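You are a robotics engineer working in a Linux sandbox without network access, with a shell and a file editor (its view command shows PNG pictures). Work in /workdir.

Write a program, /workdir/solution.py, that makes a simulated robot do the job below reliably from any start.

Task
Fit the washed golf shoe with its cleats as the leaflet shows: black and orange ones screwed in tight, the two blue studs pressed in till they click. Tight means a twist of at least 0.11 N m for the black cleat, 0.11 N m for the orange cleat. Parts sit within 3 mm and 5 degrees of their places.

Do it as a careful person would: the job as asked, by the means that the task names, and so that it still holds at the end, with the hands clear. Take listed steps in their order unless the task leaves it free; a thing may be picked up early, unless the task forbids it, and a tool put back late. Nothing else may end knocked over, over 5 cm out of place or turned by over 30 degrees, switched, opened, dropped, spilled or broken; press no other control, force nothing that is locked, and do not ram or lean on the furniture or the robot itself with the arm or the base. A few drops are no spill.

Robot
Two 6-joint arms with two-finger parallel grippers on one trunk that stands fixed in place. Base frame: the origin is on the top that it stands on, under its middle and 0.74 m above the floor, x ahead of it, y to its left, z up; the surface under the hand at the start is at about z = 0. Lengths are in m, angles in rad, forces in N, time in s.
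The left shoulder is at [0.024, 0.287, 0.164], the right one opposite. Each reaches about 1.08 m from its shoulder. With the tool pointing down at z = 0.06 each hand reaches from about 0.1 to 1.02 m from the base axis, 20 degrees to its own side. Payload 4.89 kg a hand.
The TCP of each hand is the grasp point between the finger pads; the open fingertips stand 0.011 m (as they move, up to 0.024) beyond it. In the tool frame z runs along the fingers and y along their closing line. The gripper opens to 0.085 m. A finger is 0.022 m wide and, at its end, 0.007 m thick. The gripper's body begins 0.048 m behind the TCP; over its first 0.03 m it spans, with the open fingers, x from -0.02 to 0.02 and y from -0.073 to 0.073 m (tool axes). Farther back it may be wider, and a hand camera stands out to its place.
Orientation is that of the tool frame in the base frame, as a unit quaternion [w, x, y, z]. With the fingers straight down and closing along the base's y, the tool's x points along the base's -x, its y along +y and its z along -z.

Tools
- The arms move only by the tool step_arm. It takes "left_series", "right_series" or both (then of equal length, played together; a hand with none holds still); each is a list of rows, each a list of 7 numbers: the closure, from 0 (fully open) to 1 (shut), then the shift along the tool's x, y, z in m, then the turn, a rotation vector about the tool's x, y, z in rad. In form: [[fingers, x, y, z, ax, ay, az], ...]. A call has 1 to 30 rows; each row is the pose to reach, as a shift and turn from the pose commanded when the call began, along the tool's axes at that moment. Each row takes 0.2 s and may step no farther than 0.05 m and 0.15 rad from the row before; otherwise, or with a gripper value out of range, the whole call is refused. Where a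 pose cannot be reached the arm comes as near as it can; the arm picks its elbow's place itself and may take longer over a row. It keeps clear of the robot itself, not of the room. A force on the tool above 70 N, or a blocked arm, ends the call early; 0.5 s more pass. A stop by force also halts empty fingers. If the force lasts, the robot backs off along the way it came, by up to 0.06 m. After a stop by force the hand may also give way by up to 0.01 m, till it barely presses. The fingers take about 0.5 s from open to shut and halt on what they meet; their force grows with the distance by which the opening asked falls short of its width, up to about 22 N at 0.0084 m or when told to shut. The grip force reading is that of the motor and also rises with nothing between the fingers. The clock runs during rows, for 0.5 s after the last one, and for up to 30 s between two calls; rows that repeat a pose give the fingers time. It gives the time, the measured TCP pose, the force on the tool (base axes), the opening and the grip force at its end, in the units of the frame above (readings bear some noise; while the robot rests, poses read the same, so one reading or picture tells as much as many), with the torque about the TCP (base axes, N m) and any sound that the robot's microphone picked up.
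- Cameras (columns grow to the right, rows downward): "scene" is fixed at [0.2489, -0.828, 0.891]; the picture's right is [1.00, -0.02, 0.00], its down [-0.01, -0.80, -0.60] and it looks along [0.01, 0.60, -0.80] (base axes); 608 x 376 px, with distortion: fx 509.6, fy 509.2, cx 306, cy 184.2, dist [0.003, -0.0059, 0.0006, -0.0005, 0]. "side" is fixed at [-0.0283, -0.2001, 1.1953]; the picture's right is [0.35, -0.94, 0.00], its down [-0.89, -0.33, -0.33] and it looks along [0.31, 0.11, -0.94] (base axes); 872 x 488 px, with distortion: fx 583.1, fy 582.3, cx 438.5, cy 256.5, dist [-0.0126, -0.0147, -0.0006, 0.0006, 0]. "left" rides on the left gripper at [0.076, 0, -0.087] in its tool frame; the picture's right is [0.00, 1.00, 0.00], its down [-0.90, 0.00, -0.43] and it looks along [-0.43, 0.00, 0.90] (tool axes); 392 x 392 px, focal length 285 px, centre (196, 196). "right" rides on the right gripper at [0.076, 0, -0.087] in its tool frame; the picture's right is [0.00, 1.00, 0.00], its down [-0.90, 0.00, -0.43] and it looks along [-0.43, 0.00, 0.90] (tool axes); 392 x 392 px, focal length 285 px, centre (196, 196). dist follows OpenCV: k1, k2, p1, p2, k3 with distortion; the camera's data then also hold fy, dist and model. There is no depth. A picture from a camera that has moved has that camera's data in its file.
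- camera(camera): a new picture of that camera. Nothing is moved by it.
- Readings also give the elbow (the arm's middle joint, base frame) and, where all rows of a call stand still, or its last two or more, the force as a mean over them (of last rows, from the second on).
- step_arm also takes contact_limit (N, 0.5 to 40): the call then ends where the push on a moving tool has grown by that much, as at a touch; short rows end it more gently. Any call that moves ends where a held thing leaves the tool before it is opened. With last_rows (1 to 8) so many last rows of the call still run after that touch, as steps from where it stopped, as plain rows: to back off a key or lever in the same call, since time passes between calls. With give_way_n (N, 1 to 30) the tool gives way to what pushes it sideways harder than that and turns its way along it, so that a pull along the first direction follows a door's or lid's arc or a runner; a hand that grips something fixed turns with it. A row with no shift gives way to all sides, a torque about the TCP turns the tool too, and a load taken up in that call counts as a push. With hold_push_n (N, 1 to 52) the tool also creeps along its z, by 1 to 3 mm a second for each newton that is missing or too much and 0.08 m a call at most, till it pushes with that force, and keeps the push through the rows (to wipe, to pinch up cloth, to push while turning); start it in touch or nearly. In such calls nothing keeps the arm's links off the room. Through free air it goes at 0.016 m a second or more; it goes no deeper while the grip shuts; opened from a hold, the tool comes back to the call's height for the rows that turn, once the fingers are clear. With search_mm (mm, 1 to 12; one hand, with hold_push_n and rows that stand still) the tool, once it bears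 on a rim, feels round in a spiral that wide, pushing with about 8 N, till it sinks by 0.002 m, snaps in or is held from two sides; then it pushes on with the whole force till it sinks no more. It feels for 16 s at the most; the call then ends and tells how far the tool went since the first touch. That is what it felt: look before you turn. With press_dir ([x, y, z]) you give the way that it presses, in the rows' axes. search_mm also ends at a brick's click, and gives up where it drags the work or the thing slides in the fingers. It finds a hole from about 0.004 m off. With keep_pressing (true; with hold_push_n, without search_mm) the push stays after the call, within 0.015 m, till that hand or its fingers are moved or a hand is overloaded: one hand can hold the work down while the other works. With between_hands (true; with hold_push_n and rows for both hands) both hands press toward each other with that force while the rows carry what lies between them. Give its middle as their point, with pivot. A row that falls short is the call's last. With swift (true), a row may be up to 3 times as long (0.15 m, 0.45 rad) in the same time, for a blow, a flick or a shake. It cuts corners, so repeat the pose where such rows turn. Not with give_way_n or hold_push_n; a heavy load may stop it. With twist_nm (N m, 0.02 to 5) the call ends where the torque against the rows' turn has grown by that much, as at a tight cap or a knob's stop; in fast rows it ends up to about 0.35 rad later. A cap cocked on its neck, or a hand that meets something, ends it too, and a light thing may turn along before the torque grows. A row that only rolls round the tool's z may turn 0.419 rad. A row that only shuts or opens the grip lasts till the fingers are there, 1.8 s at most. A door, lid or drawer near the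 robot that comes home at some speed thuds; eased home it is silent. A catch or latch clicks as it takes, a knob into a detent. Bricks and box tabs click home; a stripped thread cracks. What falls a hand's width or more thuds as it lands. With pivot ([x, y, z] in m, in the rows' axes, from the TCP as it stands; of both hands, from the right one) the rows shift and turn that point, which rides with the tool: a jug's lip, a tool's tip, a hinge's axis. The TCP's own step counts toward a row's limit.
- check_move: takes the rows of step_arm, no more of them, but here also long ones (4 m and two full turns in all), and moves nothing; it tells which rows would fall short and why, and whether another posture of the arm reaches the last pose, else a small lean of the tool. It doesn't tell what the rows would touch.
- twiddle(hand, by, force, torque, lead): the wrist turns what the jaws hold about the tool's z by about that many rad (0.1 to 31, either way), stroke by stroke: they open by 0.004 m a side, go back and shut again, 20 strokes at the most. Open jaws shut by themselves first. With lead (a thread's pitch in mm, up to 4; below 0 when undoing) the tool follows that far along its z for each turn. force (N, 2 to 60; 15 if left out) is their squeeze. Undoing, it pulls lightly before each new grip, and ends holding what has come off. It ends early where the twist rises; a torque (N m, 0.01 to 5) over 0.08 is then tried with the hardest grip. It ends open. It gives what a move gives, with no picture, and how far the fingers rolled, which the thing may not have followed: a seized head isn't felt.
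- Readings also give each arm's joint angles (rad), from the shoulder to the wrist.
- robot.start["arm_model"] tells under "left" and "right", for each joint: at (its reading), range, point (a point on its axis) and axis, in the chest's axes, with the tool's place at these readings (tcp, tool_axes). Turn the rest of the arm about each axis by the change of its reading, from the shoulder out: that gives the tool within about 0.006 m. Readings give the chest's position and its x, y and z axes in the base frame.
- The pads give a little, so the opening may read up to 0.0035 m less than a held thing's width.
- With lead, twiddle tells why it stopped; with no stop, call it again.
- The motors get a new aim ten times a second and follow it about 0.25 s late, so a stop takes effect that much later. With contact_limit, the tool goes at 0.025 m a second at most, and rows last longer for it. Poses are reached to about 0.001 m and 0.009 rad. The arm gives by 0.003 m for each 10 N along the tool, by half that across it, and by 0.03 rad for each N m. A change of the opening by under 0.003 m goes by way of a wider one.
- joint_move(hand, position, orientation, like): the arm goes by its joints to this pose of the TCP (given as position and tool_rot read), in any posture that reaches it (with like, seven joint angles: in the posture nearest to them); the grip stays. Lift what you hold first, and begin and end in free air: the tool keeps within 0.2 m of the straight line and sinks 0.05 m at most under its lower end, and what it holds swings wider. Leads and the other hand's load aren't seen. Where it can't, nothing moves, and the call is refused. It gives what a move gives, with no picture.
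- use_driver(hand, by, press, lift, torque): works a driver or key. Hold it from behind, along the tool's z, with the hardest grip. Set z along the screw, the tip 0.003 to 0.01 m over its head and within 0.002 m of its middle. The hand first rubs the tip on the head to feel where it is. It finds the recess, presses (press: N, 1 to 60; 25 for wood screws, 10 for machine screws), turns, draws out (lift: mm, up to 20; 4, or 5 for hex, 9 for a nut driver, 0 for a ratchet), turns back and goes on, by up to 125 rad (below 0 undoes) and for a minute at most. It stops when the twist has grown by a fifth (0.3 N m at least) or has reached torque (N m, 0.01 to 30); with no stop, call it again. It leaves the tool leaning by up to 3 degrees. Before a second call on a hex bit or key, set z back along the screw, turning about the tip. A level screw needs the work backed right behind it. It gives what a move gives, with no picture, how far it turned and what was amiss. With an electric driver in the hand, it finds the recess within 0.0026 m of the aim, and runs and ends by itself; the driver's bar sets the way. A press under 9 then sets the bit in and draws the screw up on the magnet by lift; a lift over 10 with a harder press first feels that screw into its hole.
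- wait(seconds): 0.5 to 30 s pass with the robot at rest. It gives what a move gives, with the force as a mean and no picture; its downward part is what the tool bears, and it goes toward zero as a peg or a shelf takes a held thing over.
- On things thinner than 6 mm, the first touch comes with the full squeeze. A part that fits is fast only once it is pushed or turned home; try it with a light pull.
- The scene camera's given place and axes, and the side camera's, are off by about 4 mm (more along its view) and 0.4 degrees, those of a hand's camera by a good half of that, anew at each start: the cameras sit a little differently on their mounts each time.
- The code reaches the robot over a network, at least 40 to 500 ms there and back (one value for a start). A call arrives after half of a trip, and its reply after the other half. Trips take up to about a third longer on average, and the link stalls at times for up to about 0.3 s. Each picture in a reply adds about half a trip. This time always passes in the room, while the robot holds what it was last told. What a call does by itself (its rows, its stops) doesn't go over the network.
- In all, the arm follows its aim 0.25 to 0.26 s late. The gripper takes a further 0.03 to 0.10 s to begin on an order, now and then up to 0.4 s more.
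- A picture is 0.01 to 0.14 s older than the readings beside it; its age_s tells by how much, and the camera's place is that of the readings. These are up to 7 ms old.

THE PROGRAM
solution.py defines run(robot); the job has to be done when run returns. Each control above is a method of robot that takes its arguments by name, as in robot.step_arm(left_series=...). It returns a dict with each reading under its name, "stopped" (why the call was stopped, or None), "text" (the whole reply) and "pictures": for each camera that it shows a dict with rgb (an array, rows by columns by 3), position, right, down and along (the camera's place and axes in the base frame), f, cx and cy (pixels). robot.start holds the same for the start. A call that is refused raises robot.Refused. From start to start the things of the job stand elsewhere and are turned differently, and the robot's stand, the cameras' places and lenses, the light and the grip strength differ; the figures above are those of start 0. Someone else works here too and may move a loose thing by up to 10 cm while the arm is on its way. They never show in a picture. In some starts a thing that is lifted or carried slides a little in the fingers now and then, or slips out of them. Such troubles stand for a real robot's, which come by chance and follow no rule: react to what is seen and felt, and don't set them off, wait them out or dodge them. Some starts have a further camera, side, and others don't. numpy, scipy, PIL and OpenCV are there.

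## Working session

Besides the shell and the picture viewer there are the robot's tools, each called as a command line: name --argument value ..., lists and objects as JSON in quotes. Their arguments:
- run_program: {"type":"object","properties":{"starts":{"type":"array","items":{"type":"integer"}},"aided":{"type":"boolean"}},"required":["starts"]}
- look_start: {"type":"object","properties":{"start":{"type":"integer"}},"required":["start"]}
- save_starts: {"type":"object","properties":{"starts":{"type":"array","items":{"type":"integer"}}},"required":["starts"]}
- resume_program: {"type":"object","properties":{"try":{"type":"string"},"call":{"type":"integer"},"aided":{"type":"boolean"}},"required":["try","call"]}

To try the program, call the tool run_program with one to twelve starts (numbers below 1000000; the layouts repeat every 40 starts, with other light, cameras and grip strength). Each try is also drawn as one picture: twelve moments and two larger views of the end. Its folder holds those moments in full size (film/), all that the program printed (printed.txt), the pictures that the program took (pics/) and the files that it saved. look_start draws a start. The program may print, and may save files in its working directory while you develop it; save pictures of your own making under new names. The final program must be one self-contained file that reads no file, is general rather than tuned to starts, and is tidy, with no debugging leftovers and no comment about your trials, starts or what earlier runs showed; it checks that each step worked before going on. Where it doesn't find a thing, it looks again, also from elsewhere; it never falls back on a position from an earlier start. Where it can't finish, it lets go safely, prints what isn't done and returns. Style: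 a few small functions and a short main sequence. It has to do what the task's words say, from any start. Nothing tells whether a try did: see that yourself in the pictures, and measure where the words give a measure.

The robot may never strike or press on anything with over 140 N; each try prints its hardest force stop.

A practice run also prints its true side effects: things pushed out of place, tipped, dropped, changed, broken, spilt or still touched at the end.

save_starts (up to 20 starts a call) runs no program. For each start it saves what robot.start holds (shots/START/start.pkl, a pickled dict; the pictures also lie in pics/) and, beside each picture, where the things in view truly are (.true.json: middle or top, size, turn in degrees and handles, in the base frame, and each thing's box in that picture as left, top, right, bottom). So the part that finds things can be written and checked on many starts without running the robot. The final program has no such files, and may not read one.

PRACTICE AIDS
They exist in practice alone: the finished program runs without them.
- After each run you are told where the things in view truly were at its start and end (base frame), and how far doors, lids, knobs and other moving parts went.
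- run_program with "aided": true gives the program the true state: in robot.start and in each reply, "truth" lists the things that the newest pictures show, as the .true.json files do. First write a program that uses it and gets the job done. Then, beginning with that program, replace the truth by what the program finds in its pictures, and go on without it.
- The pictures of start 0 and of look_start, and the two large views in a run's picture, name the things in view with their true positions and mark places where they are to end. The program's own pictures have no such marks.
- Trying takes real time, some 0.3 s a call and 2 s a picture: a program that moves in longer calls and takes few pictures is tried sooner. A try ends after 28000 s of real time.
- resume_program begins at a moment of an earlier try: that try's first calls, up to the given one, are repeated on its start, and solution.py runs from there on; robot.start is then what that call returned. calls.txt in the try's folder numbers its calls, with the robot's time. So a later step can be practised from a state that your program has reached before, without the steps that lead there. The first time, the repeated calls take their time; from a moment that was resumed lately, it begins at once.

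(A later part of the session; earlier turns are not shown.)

```bash
cd /workdir; cat src/g_cell.py src/h_grip.py
```

```text
# ---------------------------------------------------------------- getting to know the bench

TABLE = Box((-2, -2, -1), (2, 2, 0))
HIGH_VIEWS = [((0.42, -0.38, 0), 130, 18), ((0.2, -0.4, 0), 57, 18), ((0.32, -0.08, 0), 180, 5), ((0.1, -0.14, 0), 0, 22)]
SOLE_VIEWS = [(0.0, 0, 0), (-0.04, -90, 38), (0.04, 90, 38), (0.0, 180, 38), (0.0, 0, 38)]


class Cell:
    """The robot and what it knows of the bench."""

    def __init__(self, robot):
        self.robot, self.reading = robot, robot.start
        self.clicks = 0  # how many more things have been heard to snap in than to pop out
        self.hands = [Hand(self, "right"), Hand(self, "left")]
        self.active, self.fitters = self.hands[0], self.hands  # the hand at work, and those that can work the next socket
        self.origin = self.rot = None
        self.shoe, self.stand, self.racks = [], [], []
        self.parts, self.fitted, self.mistaken = [], [], []
        self.tall = [Box((0.33, -1, 0), (1, 1, 0.28)), Box((0.16, -0.18, 0), (1, 0.18, 0.2))]  # till the bench has been seen
        self.wall = Box((max(0.6, *(hand.position[0] + 0.06 for hand in self.hands)), -2, -1), (2, 2, 2))

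    def call(self, control, **arguments):
        try:
            self.reading = getattr(self.robot, control)(**arguments)
        except self.robot.Refused as refusal:
            raise Trouble(f"{control} was refused ({refusal})") from refusal
        heard = "".join(line for line in self.reading["text"].splitlines() if line.startswith("heard"))
        self.clicks += heard.count("snap") - heard.count("pop")
        return self.reading

    def shapes(self, leave_out=None):
        fixed = [TABLE, self.wall] + MAST + self.shoe + self.stand + self.tall + self.racks
        return fixed + [part.shape() for part in self.parts + self.fitted if part is not leave_out]

    def place(self, point):
        return self.origin + self.rot @ point

    def set_shoe(self, origin, rot):
        self.origin, self.rot = origin, rot
        self.shoe, self.stand = ([Box(*box, origin, rot, SOLE) for box in boxes] for boxes in (SHOE, STAND))
        self.wall = Box((origin[0] + WALL, -2, -1), (2, 2, 2))
        for hand in self.hands:
            hand.limit_pan(self.shoe)

    def by_side(self, point):
        """Both hands, the one that is better placed for a point first."""
        if abs(point[1]) < 0.12:
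            return sorted(self.hands, key=lambda hand: hand is not self.active)
        return self.hands[::1 if point[1] < 0 else -1]


def high_views(hand, shift):
    """Pictures of a hand's half of the table from high above."""
    aims = [((np.array(target) + shift) * hand.mirror, slant(*way) * hand.mirror) for target, *way in HIGH_VIEWS]
    return [view for target, way in aims if (view := hand.look_at(target, [target + 0.52 * way]))]


def low_views(hand):
    """Pictures of the table under the hand's end of the shoe, from both sides."""
    end = -hand.mirror[1]
    target = hand.cell.origin + 0.07 * end * Y
    ways = [(range(0, 80, 10), 0.36), (range(110, 170, 10), 0.36)]
    eyes = [[target + d * slant(end * a, lean) for a in azimuths for lean in (44, 52) for d in (far, 0.26)] for azimuths, far in ways]
    return [view for places in eyes if (view := hand.look_at(target, places, -6 * abs((places - target)[:, 0])))]


def sole_views(hand):
    aims = [(hand.cell.place([0, along, LAYOUT[0, 2]]), *way) for along, *way in SOLE_VIEWS]
    eyes = [[target + 0.24 * slant(azimuth + k, lean) for k in (-15, 0, 15)] for target, azimuth, lean in aims]
    return [view for (target, *_), places in zip(aims, eyes) if (view := hand.look_at(target, places))]


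def note_parts(cell, views, least=0.45):
    """Add the parts that these pictures show, on the table or on something, to those that are known."""
    table = Box((-0.08, cell.origin[1] - 0.7, -1), (cell.origin[0] + WALL - 0.03, cell.origin[1] + 0.7, 0))
    levels = [(0.011, [table]), (RACK_HEIGHT + 0.01, cell.racks + cell.stand), (SOLE + 0.006, cell.shoe)]
    for colour, (height, supports) in product(MODELS, levels if views else []):
        screens = [] if height > RAISED else cell.shoe + cell.tall + (cell.stand if colour == "black" else [])
        for part in spot_parts(views, colour, height, screens):
            borne = any(support.distance(part.centre - 0.02 * Z) < 0 for support in supports)
            if borne and part.score > least and not any(map(part.is_near, cell.parts + cell.fitted + cell.mistaken)):
                cell.parts.append(part)
    if views: print('parts',*[f'{p.colour[:3]} {np.int32(p.centre*1000)} {p.score:.2f};' for p in cell.parts])#DEV


def survey(cell):
    """Find the shoe, calibrate the cameras on it, and find what lies round it."""
    views = []
    for shift in (0 * X, 0.05 * Y, -0.05 * X):
        views += [view for hand in cell.hands for view in high_views(hand, shift)]
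        if shoe := find_shoe(views):
            break
    else:
        raise GiveUp("the shoe wasn't found")
    cell.set_shoe(*shoe)
    for hand in cell.hands:
        hand.table_colour = table_colour([view for view in views if view.hand is hand])
    cell.tall = find_leaflet(views, cell.shoe) + find_carton(views, cell.shoe)
    close = []
    for _ in range(2):
        for hand in cell.hands[::-1]:
            close += sole_views(hand)
            views += low_views(hand)
            hand.bias = np.mean([view.bias for view in views + close if view.hand is hand], 0)
        *shoe, error = calibrate(close, cell.hands, *shoe)
        if error < 0.0003:
            break
    else:
        raise GiveUp("the sockets couldn't be measured")
    cell.set_shoe(*shoe)
    cell.racks = find_racks(views + close, cell.shoe + cell.tall)
    note_parts(cell, views + close)


def views_of(cell, place, count, distances=(0.18, 0.23, 0.3), views=()):
    """Pictures of a place from directions well apart, added to these till there are this many."""
    ways = np.array([slant(azimuth, lean) for azimuth in range(0, 360, 15) for lean in (20, 38, 52)])
    sights = place + ways[:, None] * np.arange(0.02, 0.3, 0.01)[:, None]
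    screens = [s for s in cell.shapes()[2:] + [hand.shapes(PARKED)[0] for hand in cell.hands] if s.distance(place[None]).min() > 0]
    gaps = np.min([s.distance(sights.reshape(-1, 3)).reshape(len(ways), -1).min(1) for s in screens], 0)
    views = list(views)
    for hand in cell.by_side(place):
        while len(views) < count:
            nearest = np.max([ways @ unit(view.position - place) for view in views] + [ways[:, 2] - 0.3], 0)
            eyes = [(place + distance * way, 6 * alike + k + 200 * max(0, 0.018 - gap))
                    for way, alike, gap in zip(ways, nearest, gaps) if alike < 0.93 and gap > 0.004
                    for k, distance in enumerate(distances)]
            view = eyes and hand.look_at(place, *map(np.array, zip(*eyes)))
            if not view:
                break
            views.append(view)
    return views


def inspect(cell, guess):
    """The part that lies near a guess, measured closely; None if there is none."""
    views = []
    for count in (2, 3):
        views = views_of(cell, guess.centre, count, views=views)
        if len(views) < 2:
            return None
        part = fit_pose(views, guess)
        print(f'  fit {part.colour} {part.centre*1000} tilt {np.degrees(np.arccos(part.axis[2])):.0f} score {part.score:.2f}',views[0].n,len(views),_true(part))#DEV
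        if part.score < 0.1 or part.score > 0.5 and part.axis[2] > 0.99:
            break
    may_be_print = any(shape.distance(part.centre) < 0.02 for shape in cell.tall)
    if part.score < (0.45 if may_be_print else 0.25):
        return None
    if part.axis[2] > np.cos(np.radians(14)):
        part = refit(views, part.moved(np.r_[0, 0, 0, np.cross(part.axis, Z)]), 3)
    part.views = views
    return part


def look_round(cell, place):
    note_parts(cell, views_of(cell, place * (X + Y) + 0.011 * Z, 3, (0.33, 0.27, 0.4)))


def search(cell, effort):
    """Look over the whole bench again, each time from elsewhere and less choosy."""
    shift = 0.06 * heading(2.1 * effort)
    views = [view for hand in cell.hands for view in high_views(hand, shift) + low_views(hand) + sole_views(hand)]
    cell.tall = find_leaflet(views, cell.shoe) + find_carton(views, cell.shoe) or cell.tall
    cell.racks, cell.mistaken = find_racks(views, cell.shoe + cell.tall), []
    for group in (views, *([view] for view in views if effort)):
        note_parts(cell, group, 0.7 if len(group) == 1 else 0.3)


def find(cell, colour):
    """A loose part of this colour, measured closely."""
    for effort in range(5):
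        while guesses := [part for part in cell.parts if part.colour == colour]:
            guess = max(guesses, key=lambda part: min(part.score, 0.85) - 0.05 * len(part.tried) + 0.1 * room(cell, part))
            part = inspect(cell, guess)
            cell.parts = [p for p in cell.parts if p is not guess and not (part and norm(p.centre - part.centre) < 0.012)]
            if part and not any(norm(part.centre - p.centre) < 0.008 for p in cell.fitted):
                part.score, part.tried = 1.0, guess.tried
                cell.parts.append(part)
                return part
            cell.mistaken.append(guess)
            if guess.score > 0.8:
                look_round(cell, guess.centre)
        if effort == 0 and colour == "black":
            cell.parts += [Part(colour, cell.place(place), score=0.5 - 0.02 * k) for k, place in enumerate(STAND_PLACES)]
        elif effort < 4:
            search(cell, effort)
    raise GiveUp(f"no {colour} part was found")


def room(cell, part):
    """How far a part is from the nearest thing beside it."""
    return min(shape.distance(part.centre[None]).min() for shape in cell.shapes(part)[1:])


# ---------------------------------------------------------------- picking up and putting down

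STANDOFF = 0.05
GRIP_DEPTH = 0.0225  # from the TCP to the middle of a held part
PLAY = 0.008  # of the open fingers round a part
HOPELESS = 30  # the cost of an approach that isn't worth a try


@dataclass(order=True)
class Approach:
    """A tool pose, and the standoff from which a hand comes at it in a straight line."""
    cost: float
    hand: Hand = field(compare=False)
    position: np.ndarray = field(compare=False)
    rot: np.ndarray = field(compare=False)
    back: np.ndarray = field(compare=False)

    @property
    def standoff(self):
        return self.position + STANDOFF * self.back


def tool_rots(step, leans):
    """The tool's rotations for yaws this many degrees apart, each with these leans about the closing line."""
    yaw, lean = (grid.reshape(-1, 1) for grid in np.meshgrid(np.radians(np.arange(0, 360, step)), leans))
    return turn(yaw * Z) @ DOWN @ turn(lean * Y)


def lean_of(axis):
    """By how much the tool leans against a part whose axis is given in the tool frame."""
    return np.arctan2(axis[..., 0], -axis[..., 2])


def approaches(hand, positions, rots, costs, opening, obstacles):
    """Ways to come at these tool poses, the best first; tight and awkward ones cost more."""
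    def tightness(positions, rots):
        gaps = hand.clearance(hand.inverse(positions, rots), opening, obstacles)
        return 0.008 / np.maximum(gaps + 0.003, 0.001) + 4000 * np.maximum(-0.002 - gaps, 0)

    q = hand.inverse(positions, rots)
    costs = np.nan_to_num(costs + 0.15 * norm(q - hand.joints) + 0.1 * q[:, 5] ** 2 + 0.3 * (q[:, 4] - np.pi / 2) ** 4)
    best = np.argsort(costs + tightness(positions, rots))[:150]
    positions, rots, costs = positions[best], rots[best], costs[best]
    up, options = unit(Z - rots[:, 2, 1, None] * rots[..., 1]), []
    for extra, back in enumerate((up, unit(up - rots[..., 2]), -rots[..., 2])):
        along = [tightness(positions + share * STANDOFF * back, rots) for share in (0, 0.2, 0.45, 0.7, 1)]
        options += map(Approach, costs + np.max(along, 0) + along[-1] + 0.05 * extra, [hand] * len(best), positions, rots, back)
    return sorted(options)


@contextmanager
def close_in(cell, options, width):
    """Bring a hand to the best standoff that it gets to, and afterwards back it out to there."""
    choices = [[o for o in options if o.hand is hand and o.cost < HOPELESS][:24:8] for hand in cell.hands]
    for way in sorted(choices[0] + choices[1]):
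        hand = way.hand
        if width != hand.width:
            hand.set_width(width)
        if hand.reaches(hand.inverse(way.standoff, way.rot)):
            break
    else:
        raise Trouble("no hand can get there")
    print(f'  close_in {hand.side} cost {way.cost:.1f} at {way.position*1000} z {way.rot[:,2]*100} t={hand.cell.reading["clock"]}')#DEV
    try:
        yield way
    finally:
        for lift in (0.0, 0.008):
            left = dot(way.standoff - hand.position, way.back)
            if left > 0.01:
                hand.move(hand.position + left * way.back + lift * Z, stride=0.005, contact_limit=15)


def grasps(hand, part):
    """Ways to grip a part across its rim. Straight down its axis is best, next what lets it be stood upright."""
    def ways(rots, shifts):
        axis, slope = part.axis @ rots, rots[:, 2, :1]
        lean, offsets = lean_of(axis), shifts - 0.007 * slope * X + (GRIP_DEPTH - 0.002 * abs(slope)) * Z
        straight = (axis[:, 2] < -0.99999) & part.upright & (hand in cell.fitters)
        costs = 3 * ~straight + 0.5 * abs(lean) + 4 * abs(lean - np.clip(lean, -0.75, 0.95)) + 60 * axis[:, 1] ** 2
        costs += 0.4 * cell.by_side(part.centre).index(hand)
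        for old in part.tried:
            alike = dot(rots.transpose(0, 2, 1), old.rot.T)
            costs += 2 * (alike[:, 1] * alike[:, 2]) ** 16 + 0.3 * (1 + alike[:, 0]) + 0.3 * (old.hand is hand)
        positions = part.centre - np.einsum("nij,nj->ni", rots, offsets)
        return approaches(hand, positions, rots, costs, part.model.width + PLAY, hand.obstacles(part))

    cell, random = hand.cell, np.random.default_rng(len(part.tried))
    rots = pointing(part.axis) @ tool_rots(7.5, np.radians(np.arange(-180, 180, 5)))
    options = ways(rots[rots[:, 2, 2] < -0.3], 0)
    for spread in (0.1, 0.07, 0.04, 0.02):
        if options[0].cost > 6:
            rots = np.repeat([option.rot for option in options[:60]], 12, 0) @ turn(random.normal(0, spread, (720, 3)))
            options = sorted(options + ways(rots, random.uniform(-1, 1, (720, 3)) * [0.002, 0, 0.001]))
    return options


def pick(cell, part):
    """Pick up a part. Return the hand that holds it."""
    options = sorted(option for hand in cell.hands for option in grasps(hand, part))
    part.tried.append(options[0])
    with close_in(cell, options, part.model.width + PLAY) as way:
        hand, rot, part.tried[-1] = way.hand, way.rot, way
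        view = hand.look()
        if not shows(view, part):
            raise Trouble(f"the {part.colour} part has been moved")
        seen = refit(part.views + [view], part, 3)
        if part.upright and seen.centre[2] < part.model.tip + 0.003:
            seen.centre[2] = part.model.tip
        position = way.position + seen.centre - part.centre
        if not hand.move(position, rot, 0.004, contact_limit=5):
            print(f'  stopped {(hand.position-position)*1000} f {hand.read("wrist_force")}')#DEV
            raise Trouble(f"the fingers met something on their way to the {part.colour} part")
        hand.settle(position, rot)
        print(f'  settled {(hand.position-position)*1000}')#DEV
        hand.set_width(part.model.width + 0.002, part.model.width - 0.002, 0)
        hand.load = seen.carried(-hand.rot.T @ hand.position, hand.rot.T)
        hand.load = hand.load.moved(np.r_[-hand.load.centre * Y, hand.load.axis[1] * np.cross(Y, hand.load.axis)])
        print(f'  gripped {hand.read("opening")*1000:.1f} load {hand.load.centre*1000} {hand.load.axis}',hand.look().n,_true(seen))#DEV
        if not hand.holds():
            let_go(hand)
            raise Trouble(f"the fingers missed the {part.colour} part")
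        cell.parts.remove(part)
    return hand


def let_go(hand):
    """Open the fingers so gently that the part stays as it is."""
    width = hand.load.model.width
    hand.set_width(*(width + np.array([-0.008, -0.0045, -0.001, 0.0025, PLAY])))
    hand.load = None


def free_spots(hand):
    """Places on the table with room all round, the handiest first."""
    spots = GRID[140:300:15, 150:650:15].reshape(-1, 3)
    obstacles = hand.obstacles()[1:] + hand.shapes(PARKED)[:2]
    gaps = np.min([shape.distance(spots + height * Z) for shape in obstacles for height in (0.01, 0.08, 0.15)], 0)
    handy = np.array([0.33, -0.22, 0] if hand in hand.cell.fitters else [0.4, 0, 0]) * hand.mirror
    return spots[np.argsort(norm(spots - handy) - 10 * np.minimum(gaps, 0.1))[:8]]


def put_down(hand):
    """Stand the held part on a free spot, as upright as the grip allows."""
    cell, load = hand.cell, hand.load
    rots = tool_rots(20, np.r_[np.clip(lean_of(load.axis), -1.2, 1.2), np.linspace(-0.95, 1.15, 15)])
    heights = -(rots @ load.rot @ load.model.corners.T)[:, 2].min(1, keepdims=True)
    positions = free_spots(hand)[:, None] + heights * Z - rots @ load.centre
    costs = 12 * np.arccos((rots @ load.axis)[:, 2].clip(-1, 1)) + 0.1 * np.arange(len(positions))[:, None]
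    costs -= costs.min()
    options = approaches(hand, positions.reshape(-1, 3), np.tile(rots, (len(positions), 1, 1)), costs.ravel(),
                         load.model.width + PLAY, hand.obstacles())
    with close_in(cell, options, 0) as way:
        if hand.move(way.position + 0.006 * Z, way.rot, 0.005, contact_limit=4):
            hand.move(way.position - 0.008 * Z, way.rot, 0.001, contact_limit=2)
        hand.check_load()
        cell.parts.append(load.carried(hand.position, hand.rot))
        print(f'  put down {(hand.position-way.position)*1000} tilt {np.degrees(np.arccos(min(1,cell.parts[-1].axis[2]))):.0f}')#DEV
        let_go(hand)
```

```bash
cd /workdir; cat src/i_job.py; cat dev/hook.py; cat dev/off.py; cat tmp/ev.py; cat dev/sub.py
```

```text
# ---------------------------------------------------------------- the job

LEAFLET = [("black", "middle 1"), ("black", "middle 2"), ("black", "front 1"), ("black", "front 2"),
           ("orange", "heel 1"), ("orange", "heel 2"), ("blue", "heel"), ("blue", "toe")]
TWIST = 0.2  # N m, well over the 0.11 that counts as tight
PITCH = 1.0  # mm
NUDGES = 0.0012 * np.array([0 * X, X, -X, Y, -Y, 2 * X, -2 * X])


def over(hand, centre, leave_out=None):
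    """Ways for a hand to come straight down on a part whose middle is there."""
    rots = tool_rots(15, [0.0])
    positions = np.tile(centre + GRIP_DEPTH * Z, (len(rots), 1))
    return approaches(hand, positions, rots, 0.0, CLEAT.width + PLAY, hand.obstacles(leave_out))


def can_turn(hand, socket):
    """Whether a hand has room to turn all the way round over a socket."""
    gaps = hand.clearance(hand.inverse(socket + 0.04 * Z, tool_rots(15, [0.0])), CLEAT.width + PLAY, hand.obstacles())
    return (gaps > 0.005).sum() >= len(gaps) - 2


def check_shoe(cell):
    """A pop without a stud's snap before it means that the shoe is loose; then a pull would throw it over."""
    if cell.clicks < 0:
        if cell.active.load:
            let_go(cell.active)
        raise GiveUp("the shoe has come off its stand")


def feel(hand, position, rot):
    """Come straight down through a place till the held part meets something, and tell the hand's height there."""
    hand.move(hand.position + max(0, position[2] + 0.005 - hand.position[2]) * Z, rot)
    hand.move(position + 0.005 * Z, rot, 0.005, contact_limit=6)
    hand.settle(position + 0.005 * Z, rot)
    for stride in (0.002, 0.001):  # the first stop may be only the jolt of the stem finding its hole
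        hand.move(position - 0.008 * Z, rot, stride, contact_limit=4)
        print(f'   push {(hand.position-position)[2]*1000:.1f}')#DEV
        check_shoe(hand.cell)
    print(f'  feel {(hand.position-position)*1000} f {hand.read("wrist_force")}')#DEV
    hand.check_load()
    return hand.position[2]


def insert(hand, socket, rot):
    """Feel with the held part's stem for the top of a socket, and then, with a yielding grip, for its hole."""
    on_top = socket + hand.load.model.tip * Z - rot @ hand.load.centre
    on_top[2] = feel(hand, on_top + 0.0075 * rot @ Y, rot)
    hand.set_width(hand.load.model.width - 0.0045)
    if not any(feel(hand, on_top + rot @ nudge, rot) < on_top[2] - 0.0015 for nudge in NUDGES):
        raise Trouble(f"the {hand.load.colour} part didn't go into its socket")


def screw(hand, socket):
    """Turn the cleat between the fingers. Tell whether it got tight, with the fingertips clear of the socket."""
    for _ in range(2):
        text = hand.cell.call("twiddle", hand=hand.side, by=30, lead=PITCH, torque=TWIST)["text"]
        hand.load, hand.width = None, max(float(hand.read("opening")), CLEAT.width + PLAY)
        print(f'  screwed {hand.position*1000} {hand.read("opening")}')#DEV
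        if "stopped" in text:
            break
    return "rose to the torque asked for" in text and hand.position[2] > socket[2] + FINGERTIP


def press(hand, force):
    """Press the stud under the hand home. Tell whether it has clicked in and not come out since."""
    hand.move(hand.position - 0.012 * Z, stride=0.001, contact_limit=force)
    print(f'  pressed {hand.position*1000} f {hand.read("wrist_force")}')#DEV
    if hand.load:
        let_go(hand)
    return hand.cell.clicks > 0


def fetch(cell, colour):
    """Get a part, straight along the fingers, into a hand that can work the socket. Return that hand."""
    for _ in range(5):
        part = find(cell, colour)
        hand = pick(cell, part)
        if hand in cell.fitters and part.upright and hand.load.axis[2] < -0.9995:
            return hand
        put_down(hand)
    raise Trouble(f"no {colour} part stands so that it can be picked up straight")


def fit_new(cell, colour, socket):
    """Fetch a part, put it into the socket and fasten it. Tell whether that felt right."""
    hand = fetch(cell, colour)
    with close_in(cell, over(hand, socket + hand.load.model.tip * Z), 0) as way:
        if not shows(hand.look(), hand.load.carried(hand.position, hand.rot)):
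            raise Trouble(f"the {colour} part has shifted in the fingers")
        insert(hand, socket, way.rot)
        return screw(hand, socket) if hand.load.model is CLEAT else press(hand, 6)


def fasten_again(cell, part, socket):
    """Fasten a part that stands in its socket. Tell whether that felt right."""
    cleat = part.model is CLEAT
    options = sorted(option for hand in cell.fitters for option in over(hand, part.centre, part))
    with close_in(cell, options, CLEAT.width + PLAY if cleat else 0) as way:
        position = way.position + (0 if cleat else 0.014) * Z
        if not way.hand.move(position, way.rot, 0.004, contact_limit=5):
            return False
        way.hand.settle(position, way.rot)
        return screw(way.hand, socket) if cleat else press(way.hand, 11)


def recover(cell):
    """Get the hand empty after trouble; if a part has fallen, look for it."""
    hand = cell.active
    if hand.holds():
        put_down(hand)
    elif hand.load:
        let_go(hand)
        look_round(cell, hand.position)


def in_socket(cell, home):
    """The part that stands in a socket, or None. One that lies there loosely is noted."""
    seen = inspect(cell, home)
    cell.parts = [part for part in cell.parts if not part.is_near(home)]
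    if seen and seen.upright and norm((seen.centre - home.centre)[:2]) < 0.003:
        return seen
    cell.parts += [seen] if seen else []
    return None


def fit_socket(cell, colour, socket):
    """Give a socket its part, and see that this sits flush. Tell whether it worked."""
    home = Part(colour, socket + MODELS[colour].underside * Z)
    cell.fitters = [hand for hand in cell.hands if can_turn(hand, socket)] or cell.hands
    standing, cell.clicks = None, min(cell.clicks, 0)
    for _ in range(20):
        try:
            recover(cell)
            check_shoe(cell)
            if any(part.is_near(home) for part in cell.parts):
                standing = in_socket(cell, home)
            fast = fasten_again(cell, standing, socket) if standing else fit_new(cell, colour, socket)
            seen = in_socket(cell, home)
            if fast and seen and seen.centre[2] < home.centre[2] + 0.002:
                cell.fitted.append(home)
                return True
            standing = seen or (home if fast else None)
        except Trouble as trouble:
            print(f"Trying again: {trouble}.")
    return False


def leave(cell):
    """Put down anything that is held and take the hands clear."""
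    for _ in range(3):
        try:
            recover(cell)
            for hand in cell.hands:
                hand.park()
            return
        except Trouble as trouble:
            print(f"While clearing away: {trouble}.")


def run(robot):
    cell, to_do = Cell(robot), list(LEAFLET)
    try:
        survey(cell)
        while to_do and fit_socket(cell, to_do[0][0], cell.place(SOCKETS[to_do[0][1]])):
            to_do.pop(0)
    except (Trouble, GiveUp) as reason:
        print(f"Stopped: {reason}.")
    leave(cell)
    print("Not done: " + ", ".join(f"{colour} in {name}" for colour, name in to_do) if to_do else "All cleats and studs are fitted.")

import pickle as _pk
import builtins as _b
_OUT=[]
def print(*a): _OUT.append(' '.join(map(str,a)))
np.set_printoptions(precision=3,suppress=True,linewidth=200)
LOG=[];TAG=[''];TRUTH={}
NAMES={'black':'black cleat','orange':'orange cleat','blue':'blue push-in stud'}
NOW=[[]]
def _take(r):
    if r.get('truth'): NOW[0]=r['truth']
def _true(p):
    T=[t for t in NOW[0] if t['name']==NAMES[p.colour]]
    if not T: return ''
    t=min(T,key=lambda t:norm(p.centre-t['centre']))
    return f"TRUE d {(p.centre-t['centre'])*1000} tilt {t['tilt']}"
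np.set_printoptions(precision=1,suppress=True,linewidth=200)
def _state(c): return dict(origin=c.origin,rot=c.rot,hands=[(h.bias,h.mount,h.table_colour) for h in c.hands])
def _look(self):
    c=self.cell.robot.camera(camera=self.side); _take(c); p=c['pictures'][self.side]
    v=View(p,self); v.n=len(LOG)
    LOG.append(dict(p,side=self.side,tag=TAG[0],state=_state(self.cell),now=c.get('truth'),load=None if not self.load else (self.load.colour,self.load.centre,self.load.rot),read={k:v for k,v in self.cell.reading.items() if k not in('pictures','text','truth','arm_model')}))
    return v
Hand.look=_look
_call=Cell.call
NC=[0]
def _c(self,name,**kw):
    r=_call(self,name,**kw); NC[0]+=1
    extra=[l for l in r['text'].split('\n') if not l.startswith(('clock','left_','right_','chest','head pan','left joints','right joints','hardest press','stops so far'))]
    if extra and not(len(extra)==1 and 'contact_limit' in kw and 'heard' not in extra[0] and 'left the' not in extra[0]): print(f'   [{NC[0]+len(LOG)}|{r["clock"]}]',name[:4],*[e[:170] for e in extra])
    return r
Cell.call=_c
def _tagged(f,tag):
    def g(*a,**k):
        old=TAG[0]; TAG[0]=tag(*a) if callable(tag) else tag
        try: return f(*a,**k)
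        finally: TAG[0]=old
    return g
high_views=_tagged(high_views,'survey'); low_views=_tagged(low_views,'under'); sole_views=_tagged(sole_views,'sole')
inspect=_tagged(inspect,lambda c,p,*a:f'near {p.colour} {p.centre[0]:.4f} {p.centre[1]:.4f} {p.centre[2]:.4f}'); look_round=_tagged(look_round,'round'); pick=_tagged(pick,lambda c,p:'pick '+p.colour)
def _dump(): _pk.dump(LOG,open('log.pkl','wb'))
_fs=fit_socket
def fit_socket(cell,colour,socket):
    print(f'== {colour} {socket*1000} t={cell.reading["clock"]}'); return _fs(cell,colour,socket)
_run=run
def run(robot):
    _take(robot.start)
    try: _run(robot)
    finally:
        _dump(); open('out.txt','w').write('\n'.join(_OUT)+'\n')
        _b.print(*[l for l in _OUT if l[:1].isupper()],sep='\n')
import pickle,time,sys,glob
from itertools import combinations
sys.path.insert(0,'tmp')
from mont import mont
exec(''.join(open(f).read() for f in sorted(glob.glob('src/*.py'))))
np.set_printoptions(precision=3,suppress=True,linewidth=200)
def _true(p): return ''
class Fake: pass
def load(run):
    """cell with shoe, cameras as at the end of the log; views"""
    L=pickle.load(open(run+'/log.pkl','rb'))
    R=Fake(); R.start=L[0]['read']; cell=Cell(R); V=[]
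    st=L[-1]['state']; cell.set_shoe(st['origin'],st['rot'])
    for h,(b,m,t) in zip(cell.hands,st['hands']): h.bias,h.mount,h.table_colour=b,m,t
    class Lazy:
        def __len__(self): return len(L)
        def __getitem__(self,n):
            if isinstance(n,slice): return [self[i] for i in range(len(L))[n]]
            l=L[n]; cell.reading=l['read']; v=View(l,cell.hands[l['side']=='left']); v.tag=l['tag']; v.now=l['now']; v.read=l['read']; v.n=n; v.load=l['load']; return v
    return cell,Lazy()
def furnish(cell,V):
    S=[v for v in V[:26] if v.tag in('survey','under','sole')]
    cell.tall=find_leaflet([v for v in S if v.tag=='survey'],cell.shoe)+find_carton([v for v in S if v.tag=='survey'],cell.shoe)
    cell.racks=find_racks(S,cell.shoe+cell.tall); note_parts(cell,S)
def drawbox(im,v,b,col=(0,0,255)):
    for i,j in combinations(range(8),2):
        if bin(i^j).count('1')==1:
            P=steps(b.core[i],b.core[j],20); P=P[(P-v.position)@v.axes[2]>0.03]
            if len(P)>1: cv2.polylines(im,[np.int32(v.project(P).round())],False,col,1)
def bgr(v): return v.image[...,::-1].astype(np.uint8).copy()
exec(open('dev/off.py').read())
import io,contextlib,re
from itertools import groupby
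np.set_printoptions(precision=1)
for run in sys.argv[1:]:
    with contextlib.redirect_stdout(io.StringIO()):
        cell,V=load('runs/'+run); furnish(cell,V)
    for l in open(f'runs/{run}/out.txt'):
        m=re.match(r'  fit (\w+) \[(.*)\] tilt (\d+) score (\S+) (\d+) (\d)',l)
        if not m or float(m[4])<.2: continue
        n,k=int(m[5]),int(m[6]); w=V[n].tag.split(); t0=time.time()
        p=fit_pose(V[n:n+k],Part(w[1],np.array(list(map(float,w[2:])))))
        old=np.array(list(map(float,m[2].split())))
        print(run[-3:],n,k,w[1][:3],'old',old,m[3],m[4],'new',p.centre*1000-old,'%.0f %.2f'%(np.degrees(np.arccos(p.axis[2])),p.score),'%.1fs'%(time.time()-t0),flush=True)
def sub(f,*pairs):
    s=open(f).read()
    for a,b in zip(pairs[::2],pairs[1::2]):
        assert s.count(a)==1,(f,a,s.count(a)); s=s.replace(a,b)
    open(f,'w').write(s)
```

```bash
cd /workdir; cat tmp/o1.txt; ls runs | tail -20; grep -h "  fit " runs/031*/out.txt runs/029*/out.txt | awk '{for(i=1;i<=NF;i++) if($i=="score" && $(i+1)<0.45 && $(i+1)>0.15) print}'
```

```text
104 22 2 bla old [ 67.4 242.9  10.4] 1 0.69 new [-0.   0.1 -0.1] 1 0.69 3.2s
104 27 2 bla old [181.   -0.1 161.2] 1 0.67 new [-0.1 -0.2  0.2] 1 0.67 3.4s
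104 34 2 bla old [ 286.4 -302.7   10.8] 1 0.65 new [ 0.1 -0.1 -0. ] 1 0.65 3.3s
104 39 2 bla old [235.7  -1.9 162.4] 4 0.59 new [-0.  -0.1 -0. ] 3 0.59 3.4s
104 41 2 bla old [282.7 243.   10.5] 1 0.57 new [ 0.   0.1 -0. ] 1 0.57 4.3s
104 46 2 bla old [177.1 -52.1 162. ] 1 0.61 new [ 0. -0. -0.] 2 0.61 5.0s
104 48 2 bla old [72.4 41.4 10.2] 1 0.72 new [-0.  0.  0.] 1 0.72 5.0s
104 55 2 bla old [235.7  -2.  162.7] 2 0.59 new [0.1 0.3 0.2] 53 0.40 4.9s
104 70 2 bla old [ 392.4 -413.5   27.6] 39 0.35 new [ 0.5  0.3 -1.3] 39 0.34 4.9s
104 70 3 bla old [ 403.2 -405.2   11.5] 155 0.32 new [-0.1 -0.3  0.5] 152 0.32 4.9s
104 73 2 bla old [ 405.1 -406.    28.4] 26 0.30 new [-0.3  1.1  1.2] 156 0.30 3.0s
104 73 3 bla old [ 413.  -409.8   25.6] 19 0.26 new [-2.7  5.9  1. ] 149 0.27 4.5s
104 84 2 bla old [ 403.6 -409.7   41.4] 139 0.28 new [-0.5 -0.1  0.6] 43 0.28 3.1s
104 84 3 bla old [ 417.1 -400.    43. ] 26 0.26 new [-0.5  0.2 -0.3] 147 0.27 6.4s
104 90 2 bla old [ 406.5 -398.6   55.9] 32 0.25 new [ 2.2 -1.1 -1.7] 134 0.25 4.4s
104 90 3 bla old [ 410.  -398.1   58.8] 19 0.25 new [0.9 0.8 1.1] 26 0.25 6.6s
104 103 2 bla old [179.9  -1.9 162.8] 1 0.60 new [-0.1 -0.   0. ] 1 0.60 3.5s
104 109 2 bla old [ 389.9 -376.7   26.4] 124 0.32 new [ 0.  -0.1 -0. ] 121 0.33 3.2s
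104 109 3 bla old [ 389.8 -375.3   26.5] 124 0.31 new [ 0.3  0.2 -0.5] 125 0.32 5.5s
104 113 2 bla old [ 388.4 -375.3   46.8] 88 0.33 new [ 5.4 -6.  -5. ] 96 0.29 3.1s
104 113 3 bla old [ 391.  -371.3   49. ] 45 0.30 new [ 3.8 -0.6 -1. ] 44 0.28 4.5s
104 117 2 bla old [ 414.5 -365.7   45.3] 66 0.25 new [-5.6 -2.2 -6. ] 106 0.25 3.0s
104 117 3 bla old [ 411.7 -367.4   47.2] 104 0.24 new [-2.5 -0.5 -2.9] 111 0.24 4.9s
104 123 2 bla old [235.8  -2.2 162.9] 2 0.66 new [ 0.1 -0.  -0.1] 2 0.67 3.4s
104 125 2 bla old [ 116.  -470.2   38. ] 7 0.20 new [-0.2 -0.1 -0. ] 9 0.20 3.0s
104 128 3 bla old [208.6 171.8   3.4] 4 0.20 new [ 0.3 -0.  -1. ] 175 0.23 6.6s
104 137 2 bla old [171.3 106.3  10.4] 162 0.20 new [-0.6  0.6  0.8] 161 0.21 4.3s
104 137 3 bla old [166.2 101.8  11.9] 132 0.21 new [ 9.5  4.1 -6.4] 169 0.18 4.5s
104 145 2 bla old [259.4 105.4  21.1] 120 0.24 new [ 2.9 -0.1  3.4] 122 0.24 3.1s
104 178 2 bla old [218.1 290.6  24.6] 150 0.34 new [0.2 1.7 3.8] 149 0.33 3.1s
104 178 3 bla old [215.3 288.4  23.8] 165 0.47 new [ 0.1 -0.   0.1] 165 0.48 4.5s
104 183 2 bla old [355.2 219.   11.7] 92 0.63 new [-0.1  0.1  0. ] 92 0.66 2.9s
104 183 3 bla old [355.2 219.1  11.7] 92 0.58 new [-0.   0.1  0.1] 92 0.62 4.4s
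104 194 2 bla old [ 267.2 -408.5   10.4] 30 0.59 new [-0.1 -0.1 -0. ] 31 0.64 4.5s
104 194 3 bla old [ 267.  -408.8   10. ] 30 0.63 new [-0.   0.   0.1] 31 0.67 5.7s
104 205 2 bla old [180.1  -1.2 163.4] 130 0.37 new [-0.5 -1.  -0.1] 0 0.59 4.0s
104 205 3 bla old [180.1  -1.6 163. ] 130 0.38 new [ 0.3 -0.1  0.7] 52 0.37 5.1s
104 208 2 bla old [218.1 -36.5 185.7] 149 0.23 new [ 0.2 -2.2 -0.6] 90 0.23 3.8s
104 217 2 bla old [ 269.6 -410.7   10.6] 1 0.63 new [ 0. -0. -0.] 1 0.63 3.4s
104 222 2 bla old [232.9 -51.8 161.9] 2 0.64 new [-0.  0.  0.] 2 0.64 3.1s
104 224 2 ora old [ 274.  -102.6   10.3] 0 0.65 new [-0.1  0.   0. ] 0 0.65 3.2s
104 228 2 ora old [148.9  44.   10.2] 1 0.57 new [ 0.1 -0.1  0.1] 1 0.57 3.4s
104 232 2 ora old [360.2 219.1  10.3] 1 0.67 new [ 0. -0. -0.] 0 0.67 3.3s
104 237 2 ora old [183.7  88.1 163.1] 3 0.60 new [-0.  0. -0.] 3 0.60 3.4s
104 239 2 ora old [359.7 341.2  10. ] 1 0.69 new [ 0. -0.  0.] 0 0.69 3.9s
104 244 2 ora old [232.6  88.  162.6] 2 0.65 new [-0.1  0.   0. ] 2 0.65 4.2s
104 246 2 blu old [ 220.7 -126.8    8.9] 1 0.61 new [-0.1 -0.  -0.1] 2 0.61 2.9s
104 250 2 blu old [289.6  88.6   8.5] 8 0.55 new [ 0.1 -0.1  0. ] 6 0.55 2.4s
104 254 2 blu old [ 269.6 -410.3    8.5] 7 0.60 new [ 0.1 -0.2  0.1] 5 0.60 2.2s
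104 261 2 blu old [ 312.7 -302.9    8.6] 177 0.63 new [0.1 0.  0.1] 177 0.63 2.2s
104 261 3 blu old [ 312.6 -302.7    8.7] 179 0.67 new [ 0.1 -0.  -0. ] 178 0.67 3.3s
104 266 2 blu old [ 270.1 -409.2    8.6] 90 0.65 new [ 0.  0. -0.] 90 0.65 2.4s
104 266 3 blu old [ 270.3 -409.3    8.7] 90 0.67 new [-0.   0.1 -0.1] 90 0.67 4.7s
104 271 2 blu old [450.8 -20.2   8.6] 2 0.66 new [ 0.   0.2 -0.2] 4 0.66 2.3s
104 276 2 blu old [208.1 132.2 161.1] 5 0.53 new [-0.  -0.1  0. ] 3 0.53 3.3s
104 278 2 blu old [360.4 220.1   7.7] 37 0.60 new [ 0.1 -0.   0.1] 37 0.60 3.9s
104 278 3 blu old [360.4 220.3   7.8] 35 0.64 new [ 0.1 -0.1 -0.1] 37 0.64 5.1s
104 283 2 blu old [361.3 219.7   8.3] 3 0.60 new [0.  0.  0.1] 2 0.60 3.2s
104 288 2 blu old [202.6 -93.9 154.5] 2 0.50 new [-0.1 -0.   0. ] 3 0.50 2.4s
021_start119
022_start119
023_start119
024_start119
025_start119
026_start119
027_start119
028_start119
029_start104
029_start81
029_start91
030_start91
031_start124
031_start127
031_start133
031_start135
031_start138
031_start150
031_start152
031_start159
  fit black [ 275.9 -153.   166.1] tilt 179 score 0.43 67 2 
  fit black [ 275.5 -153.   166.2] tilt 178 score 0.41 70 3 
  fit black [337.7 -98.8 164.3] tilt 60 score 0.32 73 2 
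  fit black [301.8 -34.6 183.4] tilt 43 score 0.21 78 2 
  fit black [294.5 -77.2 160.2] tilt 1 score 0.42 81 3 
  fit black [ 272.1 -154.8  166.5] tilt 39 score 0.41 87 2 
  fit black [ 272.2 -154.7  166.2] tilt 175 score 0.41 87 3 
  fit black [ 272.3 -155.   167.4] tilt 38 score 0.35 90 2 
  fit black [ 272.6 -154.2  166.3] tilt 7 score 0.32 90 3 
  fit black [ 274.1 -153.5  166.8] tilt 169 score 0.29 105 2 
  fit black [ 272.9 -154.7  166.6] tilt 175 score 0.35 105 3 
  fit black [309.7  71.9   6.4] tilt 138 score 0.17 155 2 
  fit black [308.  -60.6   4.8] tilt 139 score 0.18 158 2 
  fit black [308.2 -61.3   3.3] tilt 161 score 0.16 158 3 
  fit black [273.  -38.7   6.8] tilt 0 score 0.22 161 2 
  fit black [272.6 -39.    6.8] tilt 180 score 0.20 161 3 
  fit black [271.6   5.3   5.7] tilt 131 score 0.28 164 2 
  fit black [273.3   4.4   7.3] tilt 172 score 0.19 164 3 
  fit black [357.6   5.2  28.3] tilt 149 score 0.16 173 2 
  fit black [589.  451.5  13.2] tilt 48 score 0.29 201 2 
  fit black [594.1 448.8  18.6] tilt 20 score 0.31 201 3 
  fit black [593.6 448.1  13.3] tilt 17 score 0.28 205 2 
  fit black [602.9 448.2  21.5] tilt 34 score 0.28 205 3 
  fit black [639.2 439.3  21.8] tilt 36 score 0.34 209 2 
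  fit black [631.2 438.7  30.5] tilt 138 score 0.34 209 3 
  fit black [629.9 449.8  44.1] tilt 140 score 0.33 213 2 
  fit black [630.8 447.9  43.2] tilt 119 score 0.33 213 3 
  fit black [601.6 445.   46.9] tilt 136 score 0.32 219 2 
  fit black [600.9 452.5  38.8] tilt 31 score 0.30 219 3 
  fit black [601.9 460.   55. ] tilt 38 score 0.31 223 2 
  fit black [600.7 462.1  56.6] tilt 143 score 0.32 223 3 
  fit black [639.9 455.6  16.1] tilt 41 score 0.35 231 2 
  fit black [647.6 460.1  26.8] tilt 45 score 0.31 231 3 
  fit black [308.2 -61.4   3.3] tilt 162 score 0.16 239 3 
  fit black [271.4 -37.9   6.4] tilt 133 score 0.30 242 2 
  fit black [270.6 -37.4   7.2] tilt 131 score 0.27 242 3 
  fit black [271.5 -37.8   5.6] tilt 129 score 0.26 246 2 
  fit black [271.2 -37.7   5.7] tilt 127 score 0.26 246 3 
  fit black [272.4 -37.6   4.7] tilt 128 score 0.26 250 2 
  fit black [271.8 -37.4   5.1] tilt 127 score 0.26 250 3 
  fit black [272.3 -37.6   4.2] tilt 123 score 0.25 254 2 
  fit black [272.9 -37.2   3.6] tilt 125 score 0.26 254 3 
  fit black [272.2 -37.9   5.2] tilt 130 score 0.26 257 2 
  fit black [272.2 -37.6   5. ] tilt 128 score 0.26 257 3 
  fit black [271.1 -37.2   6.1] tilt 131 score 0.23 261 2 
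  fit black [271.5 -36.    5. ] tilt 127 score 0.23 261 3 
  fit black [271.8   4.4   5.4] tilt 131 score 0.30 274 2 
  fit black [269.2   4.3   8.2] tilt 132 score 0.27 274 3 
  fit black [272.4  18.2   5. ] tilt 131 score 0.29 278 2 
  fit black [272.2  20.2   4.9] tilt 128 score 0.28 278 3 
  fit black [273.6   7.5   2.3] tilt 126 score 0.29 281 2 
  fit black [272.6  35.4   3.9] tilt 127 score 0.28 281 3 
  fit black [272.9  36.7   3.7] tilt 129 score 0.23 284 2 
  fit black [272.8  47.9   4.6] tilt 133 score 0.25 284 3 
  fit black [345.5   4.7  15.9] tilt 135 score 0.16 300 2 
  fit black [309.2  72.1   6. ] tilt 136 score 0.16 306 2 
  fit black [307.4 -60.9   5.4] tilt 138 score 0.18 309 2 
  fit black [308.1 -60.4   3.6] tilt 161 score 0.16 309 3 
  fit black [270.8 -38.2   6.7] tilt 132 score 0.30 312 2 
  fit black [271.1 -38.2   6.2] tilt 131 score 0.28 312 3 
  fit black [272.4 -37.9   5. ] tilt 130 score 0.27 316 2 
  fit black [272.1 -37.6   4.8] tilt 127 score 0.26 316 3 
  fit black [272.2 -37.4   5.5] tilt 132 score 0.26 320 2 
  fit black [272.3 -36.7   4.9] tilt 128 score 0.25 320 3 
  fit black [ 11.9 366.6  19.1] tilt 38 score 0.26 341 2 
  fit black [  9.3 386.    3.7] tilt 60 score 0.26 341 3 
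  fit black [ -9.2 393.1  11.3] tilt 53 score 0.24 344 2 
  fit black [ -8.2 396.6  18.4] tilt 83 score 0.20 344 3 
  fit black [271.6   6.6   5.6] tilt 131 score 0.29 363 2 
  fit black [272.7   3.2   6.8] tilt 179 score 0.18 363 3 
  fit black [346.3 -37.3   8. ] tilt 11 score 0.17 369 3 
  fit black [355.6  -5.7  28.9] tilt 37 score 0.18 372 2 
  fit black [309.7  72.3   6.4] tilt 139 score 0.16 378 2 
  fit black [308. -61.   5.] tilt 137 score 0.18 381 2 
  fit black [308.2 -61.5   3. ] tilt 163 score 0.16 381 3 
  fit black [272.3 -38.7   7.2] tilt 2 score 0.23 384 2 
  fit black [272.3 -38.6   6.8] tilt 177 score 0.19 384 3 
  fit black [269.8   3.9   7.7] tilt 132 score 0.28 387 2 
  fit black [269.5   5.3   7.9] tilt 132 score 0.28 387 3 
  fit black [272.1  21.2   5.2] tilt 132 score 0.29 390 2 
  fit black [273.4  14.7   3.5] tilt 128 score 0.28 390 3 
  fit black [275.2  28.8   1.5] tilt 128 score 0.27 393 2 
  fit black [273.3   2.8   3.1] tilt 128 score 0.25 393 3 
  fit black [274.   49.1   4.7] tilt 173 score 0.20 401 2 
  fit black [273.5  49.3   6.9] tilt 175 score 0.22 401 3 
  fit black [354.9  -1.2  27.5] tilt 144 score 0.16 406 3 
  fit black [312.2  71.3   6.5] tilt 171 score 0.19 411 2 
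  fit black [311.3  70.8   5.8] tilt 173 score 0.16 411 3 
  fit black [309.  -60.7   4.5] tilt 141 score 0.17 414 2 
  fit black [308.8 -60.    4.7] tilt 134 score 0.16 414 3 
  fit black [272.1 -37.7   5.4] tilt 131 score 0.26 417 2 
  fit black [273.6 -39.1   5.9] tilt 180 score 0.18 417 3 
  fit black [267.9   5.2   9.9] tilt 133 score 0.27 420 2 
  fit black [267.4   4.3  10.4] tilt 132 score 0.26 420 3 
  fit black [270.8  -4.8   6.7] tilt 132 score 0.27 424 2 
  fit black [271.3  -1.    5.9] tilt 131 score 0.19 424 3 
  fit black [ 279.2 -153.   165.5] tilt 78 score 0.30 434 2 
  fit black [355.8  -4.6  28.8] tilt 43 score 0.19 445 2 
  fit black [311.   72.9   6.1] tilt 169 score 0.17 451 2 
  fit black [307.8 -61.4   3.2] tilt 163 score 0.16 454 3 
  fit black [272.8 -38.6   7.4] tilt 3 score 0.22 457 2 
  fit black [272.7 -38.7   6.6] tilt 180 score 0.19 457 3 
  fit black [272.2   4.8   9.2] tilt 168 score 0.18 460 2 
  fit black [274.4   5.3   6.3] tilt 173 score 0.19 460 3 
  fit black [354.8  -3.2  27.8] tilt 146 score 0.18 469 2 
  fit black [601.4 462.2  15.3] tilt 110 score 0.29 497 2 
  fit black [601.2 462.9  18.6] tilt 19 score 0.29 497 3 
  fit black [613.6 464.3  11.9] tilt 124 score 0.30 501 2 
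  fit black [616.7 461.1  31. ] tilt 142 score 0.29 501 3 
  fit black [639.5 457.1  19.7] tilt 44 score 0.35 516 2 
  fit black [644.4 469.8  16.2] tilt 143 score 0.34 516 3 
  fit black [308.   71.5   5. ] tilt 138 score 0.18 521 2 
  fit black [308.  -60.8   5. ] tilt 139 score 0.19 524 2 
  fit black [308.  -61.6   3.4] tilt 165 score 0.17 524 3 
  fit black [272.  -38.5   7.6] tilt 3 score 0.23 527 2 
  fit black [270.4 -37.9   7. ] tilt 131 score 0.28 527 3 
  fit black [ 392.4 -413.5   27.6] tilt 39 score 0.35 70 2 
  fit black [ 403.2 -405.2   11.5] tilt 155 score 0.32 70 3 
  fit black [ 405.1 -406.    28.4] tilt 26 score 0.30 73 2 
  fit black [ 413.  -409.8   25.6] tilt 19 score 0.26 73 3 
  fit black [ 403.6 -409.7   41.4] tilt 139 score 0.28 84 2 
  fit black [ 417.1 -400.    43. ] tilt 26 score 0.26 84 3 
  fit black [ 406.5 -398.6   55.9] tilt 32 score 0.25 90 2 
  fit black [ 410.  -398.1   58.8] tilt 19 score 0.25 90 3 
  fit black [ 389.9 -376.7   26.4] tilt 124 score 0.32 109 2 
  fit black [ 389.8 -375.3   26.5] tilt 124 score 0.31 109 3 
  fit black [ 388.4 -375.3   46.8] tilt 88 score 0.33 113 2 
  fit black [ 391.  -371.3   49. ] tilt 45 score 0.30 113 3 
  fit black [ 414.5 -365.7   45.3] tilt 66 score 0.25 117 2 
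  fit black [ 411.7 -367.4   47.2] tilt 104 score 0.24 117 3 
  fit black [ 116.  -470.2   38. ] tilt 7 score 0.20 125 2 
  fit black [ 104.6 -473.7   29.2] tilt 12 score 0.18 125 3 
  fit black [212.5 171.4   5.4] tilt 48 score 0.16 128 2 
  fit black [208.6 171.8   3.4] tilt 4 score 0.20 128 3 
  fit black [214.1  38.2  13.9] tilt 112 score 0.16 131 2 
  fit black [219.9  39.6   9.7] tilt 132 score 0.19 131 3 
  fit black [175.2  68.    2.2] tilt 131 score 0.18 134 3 
  fit black [171.3 106.3  10.4] tilt 162 score 0.20 137 2 
  fit black [166.2 101.8  11.9] tilt 132 score 0.21 137 3 
  fit black [259.4 105.4  21.1] tilt 120 score 0.24 145 2 
  fit black [218.1 290.6  24.6] tilt 150 score 0.34 178 2 
  fit black [180.1  -1.2 163.4] tilt 130 score 0.37 205 2 
  fit black [180.1  -1.6 163. ] tilt 130 score 0.38 205 3 
  fit black [218.1 -36.5 185.7] tilt 149 score 0.23 208 2 
```

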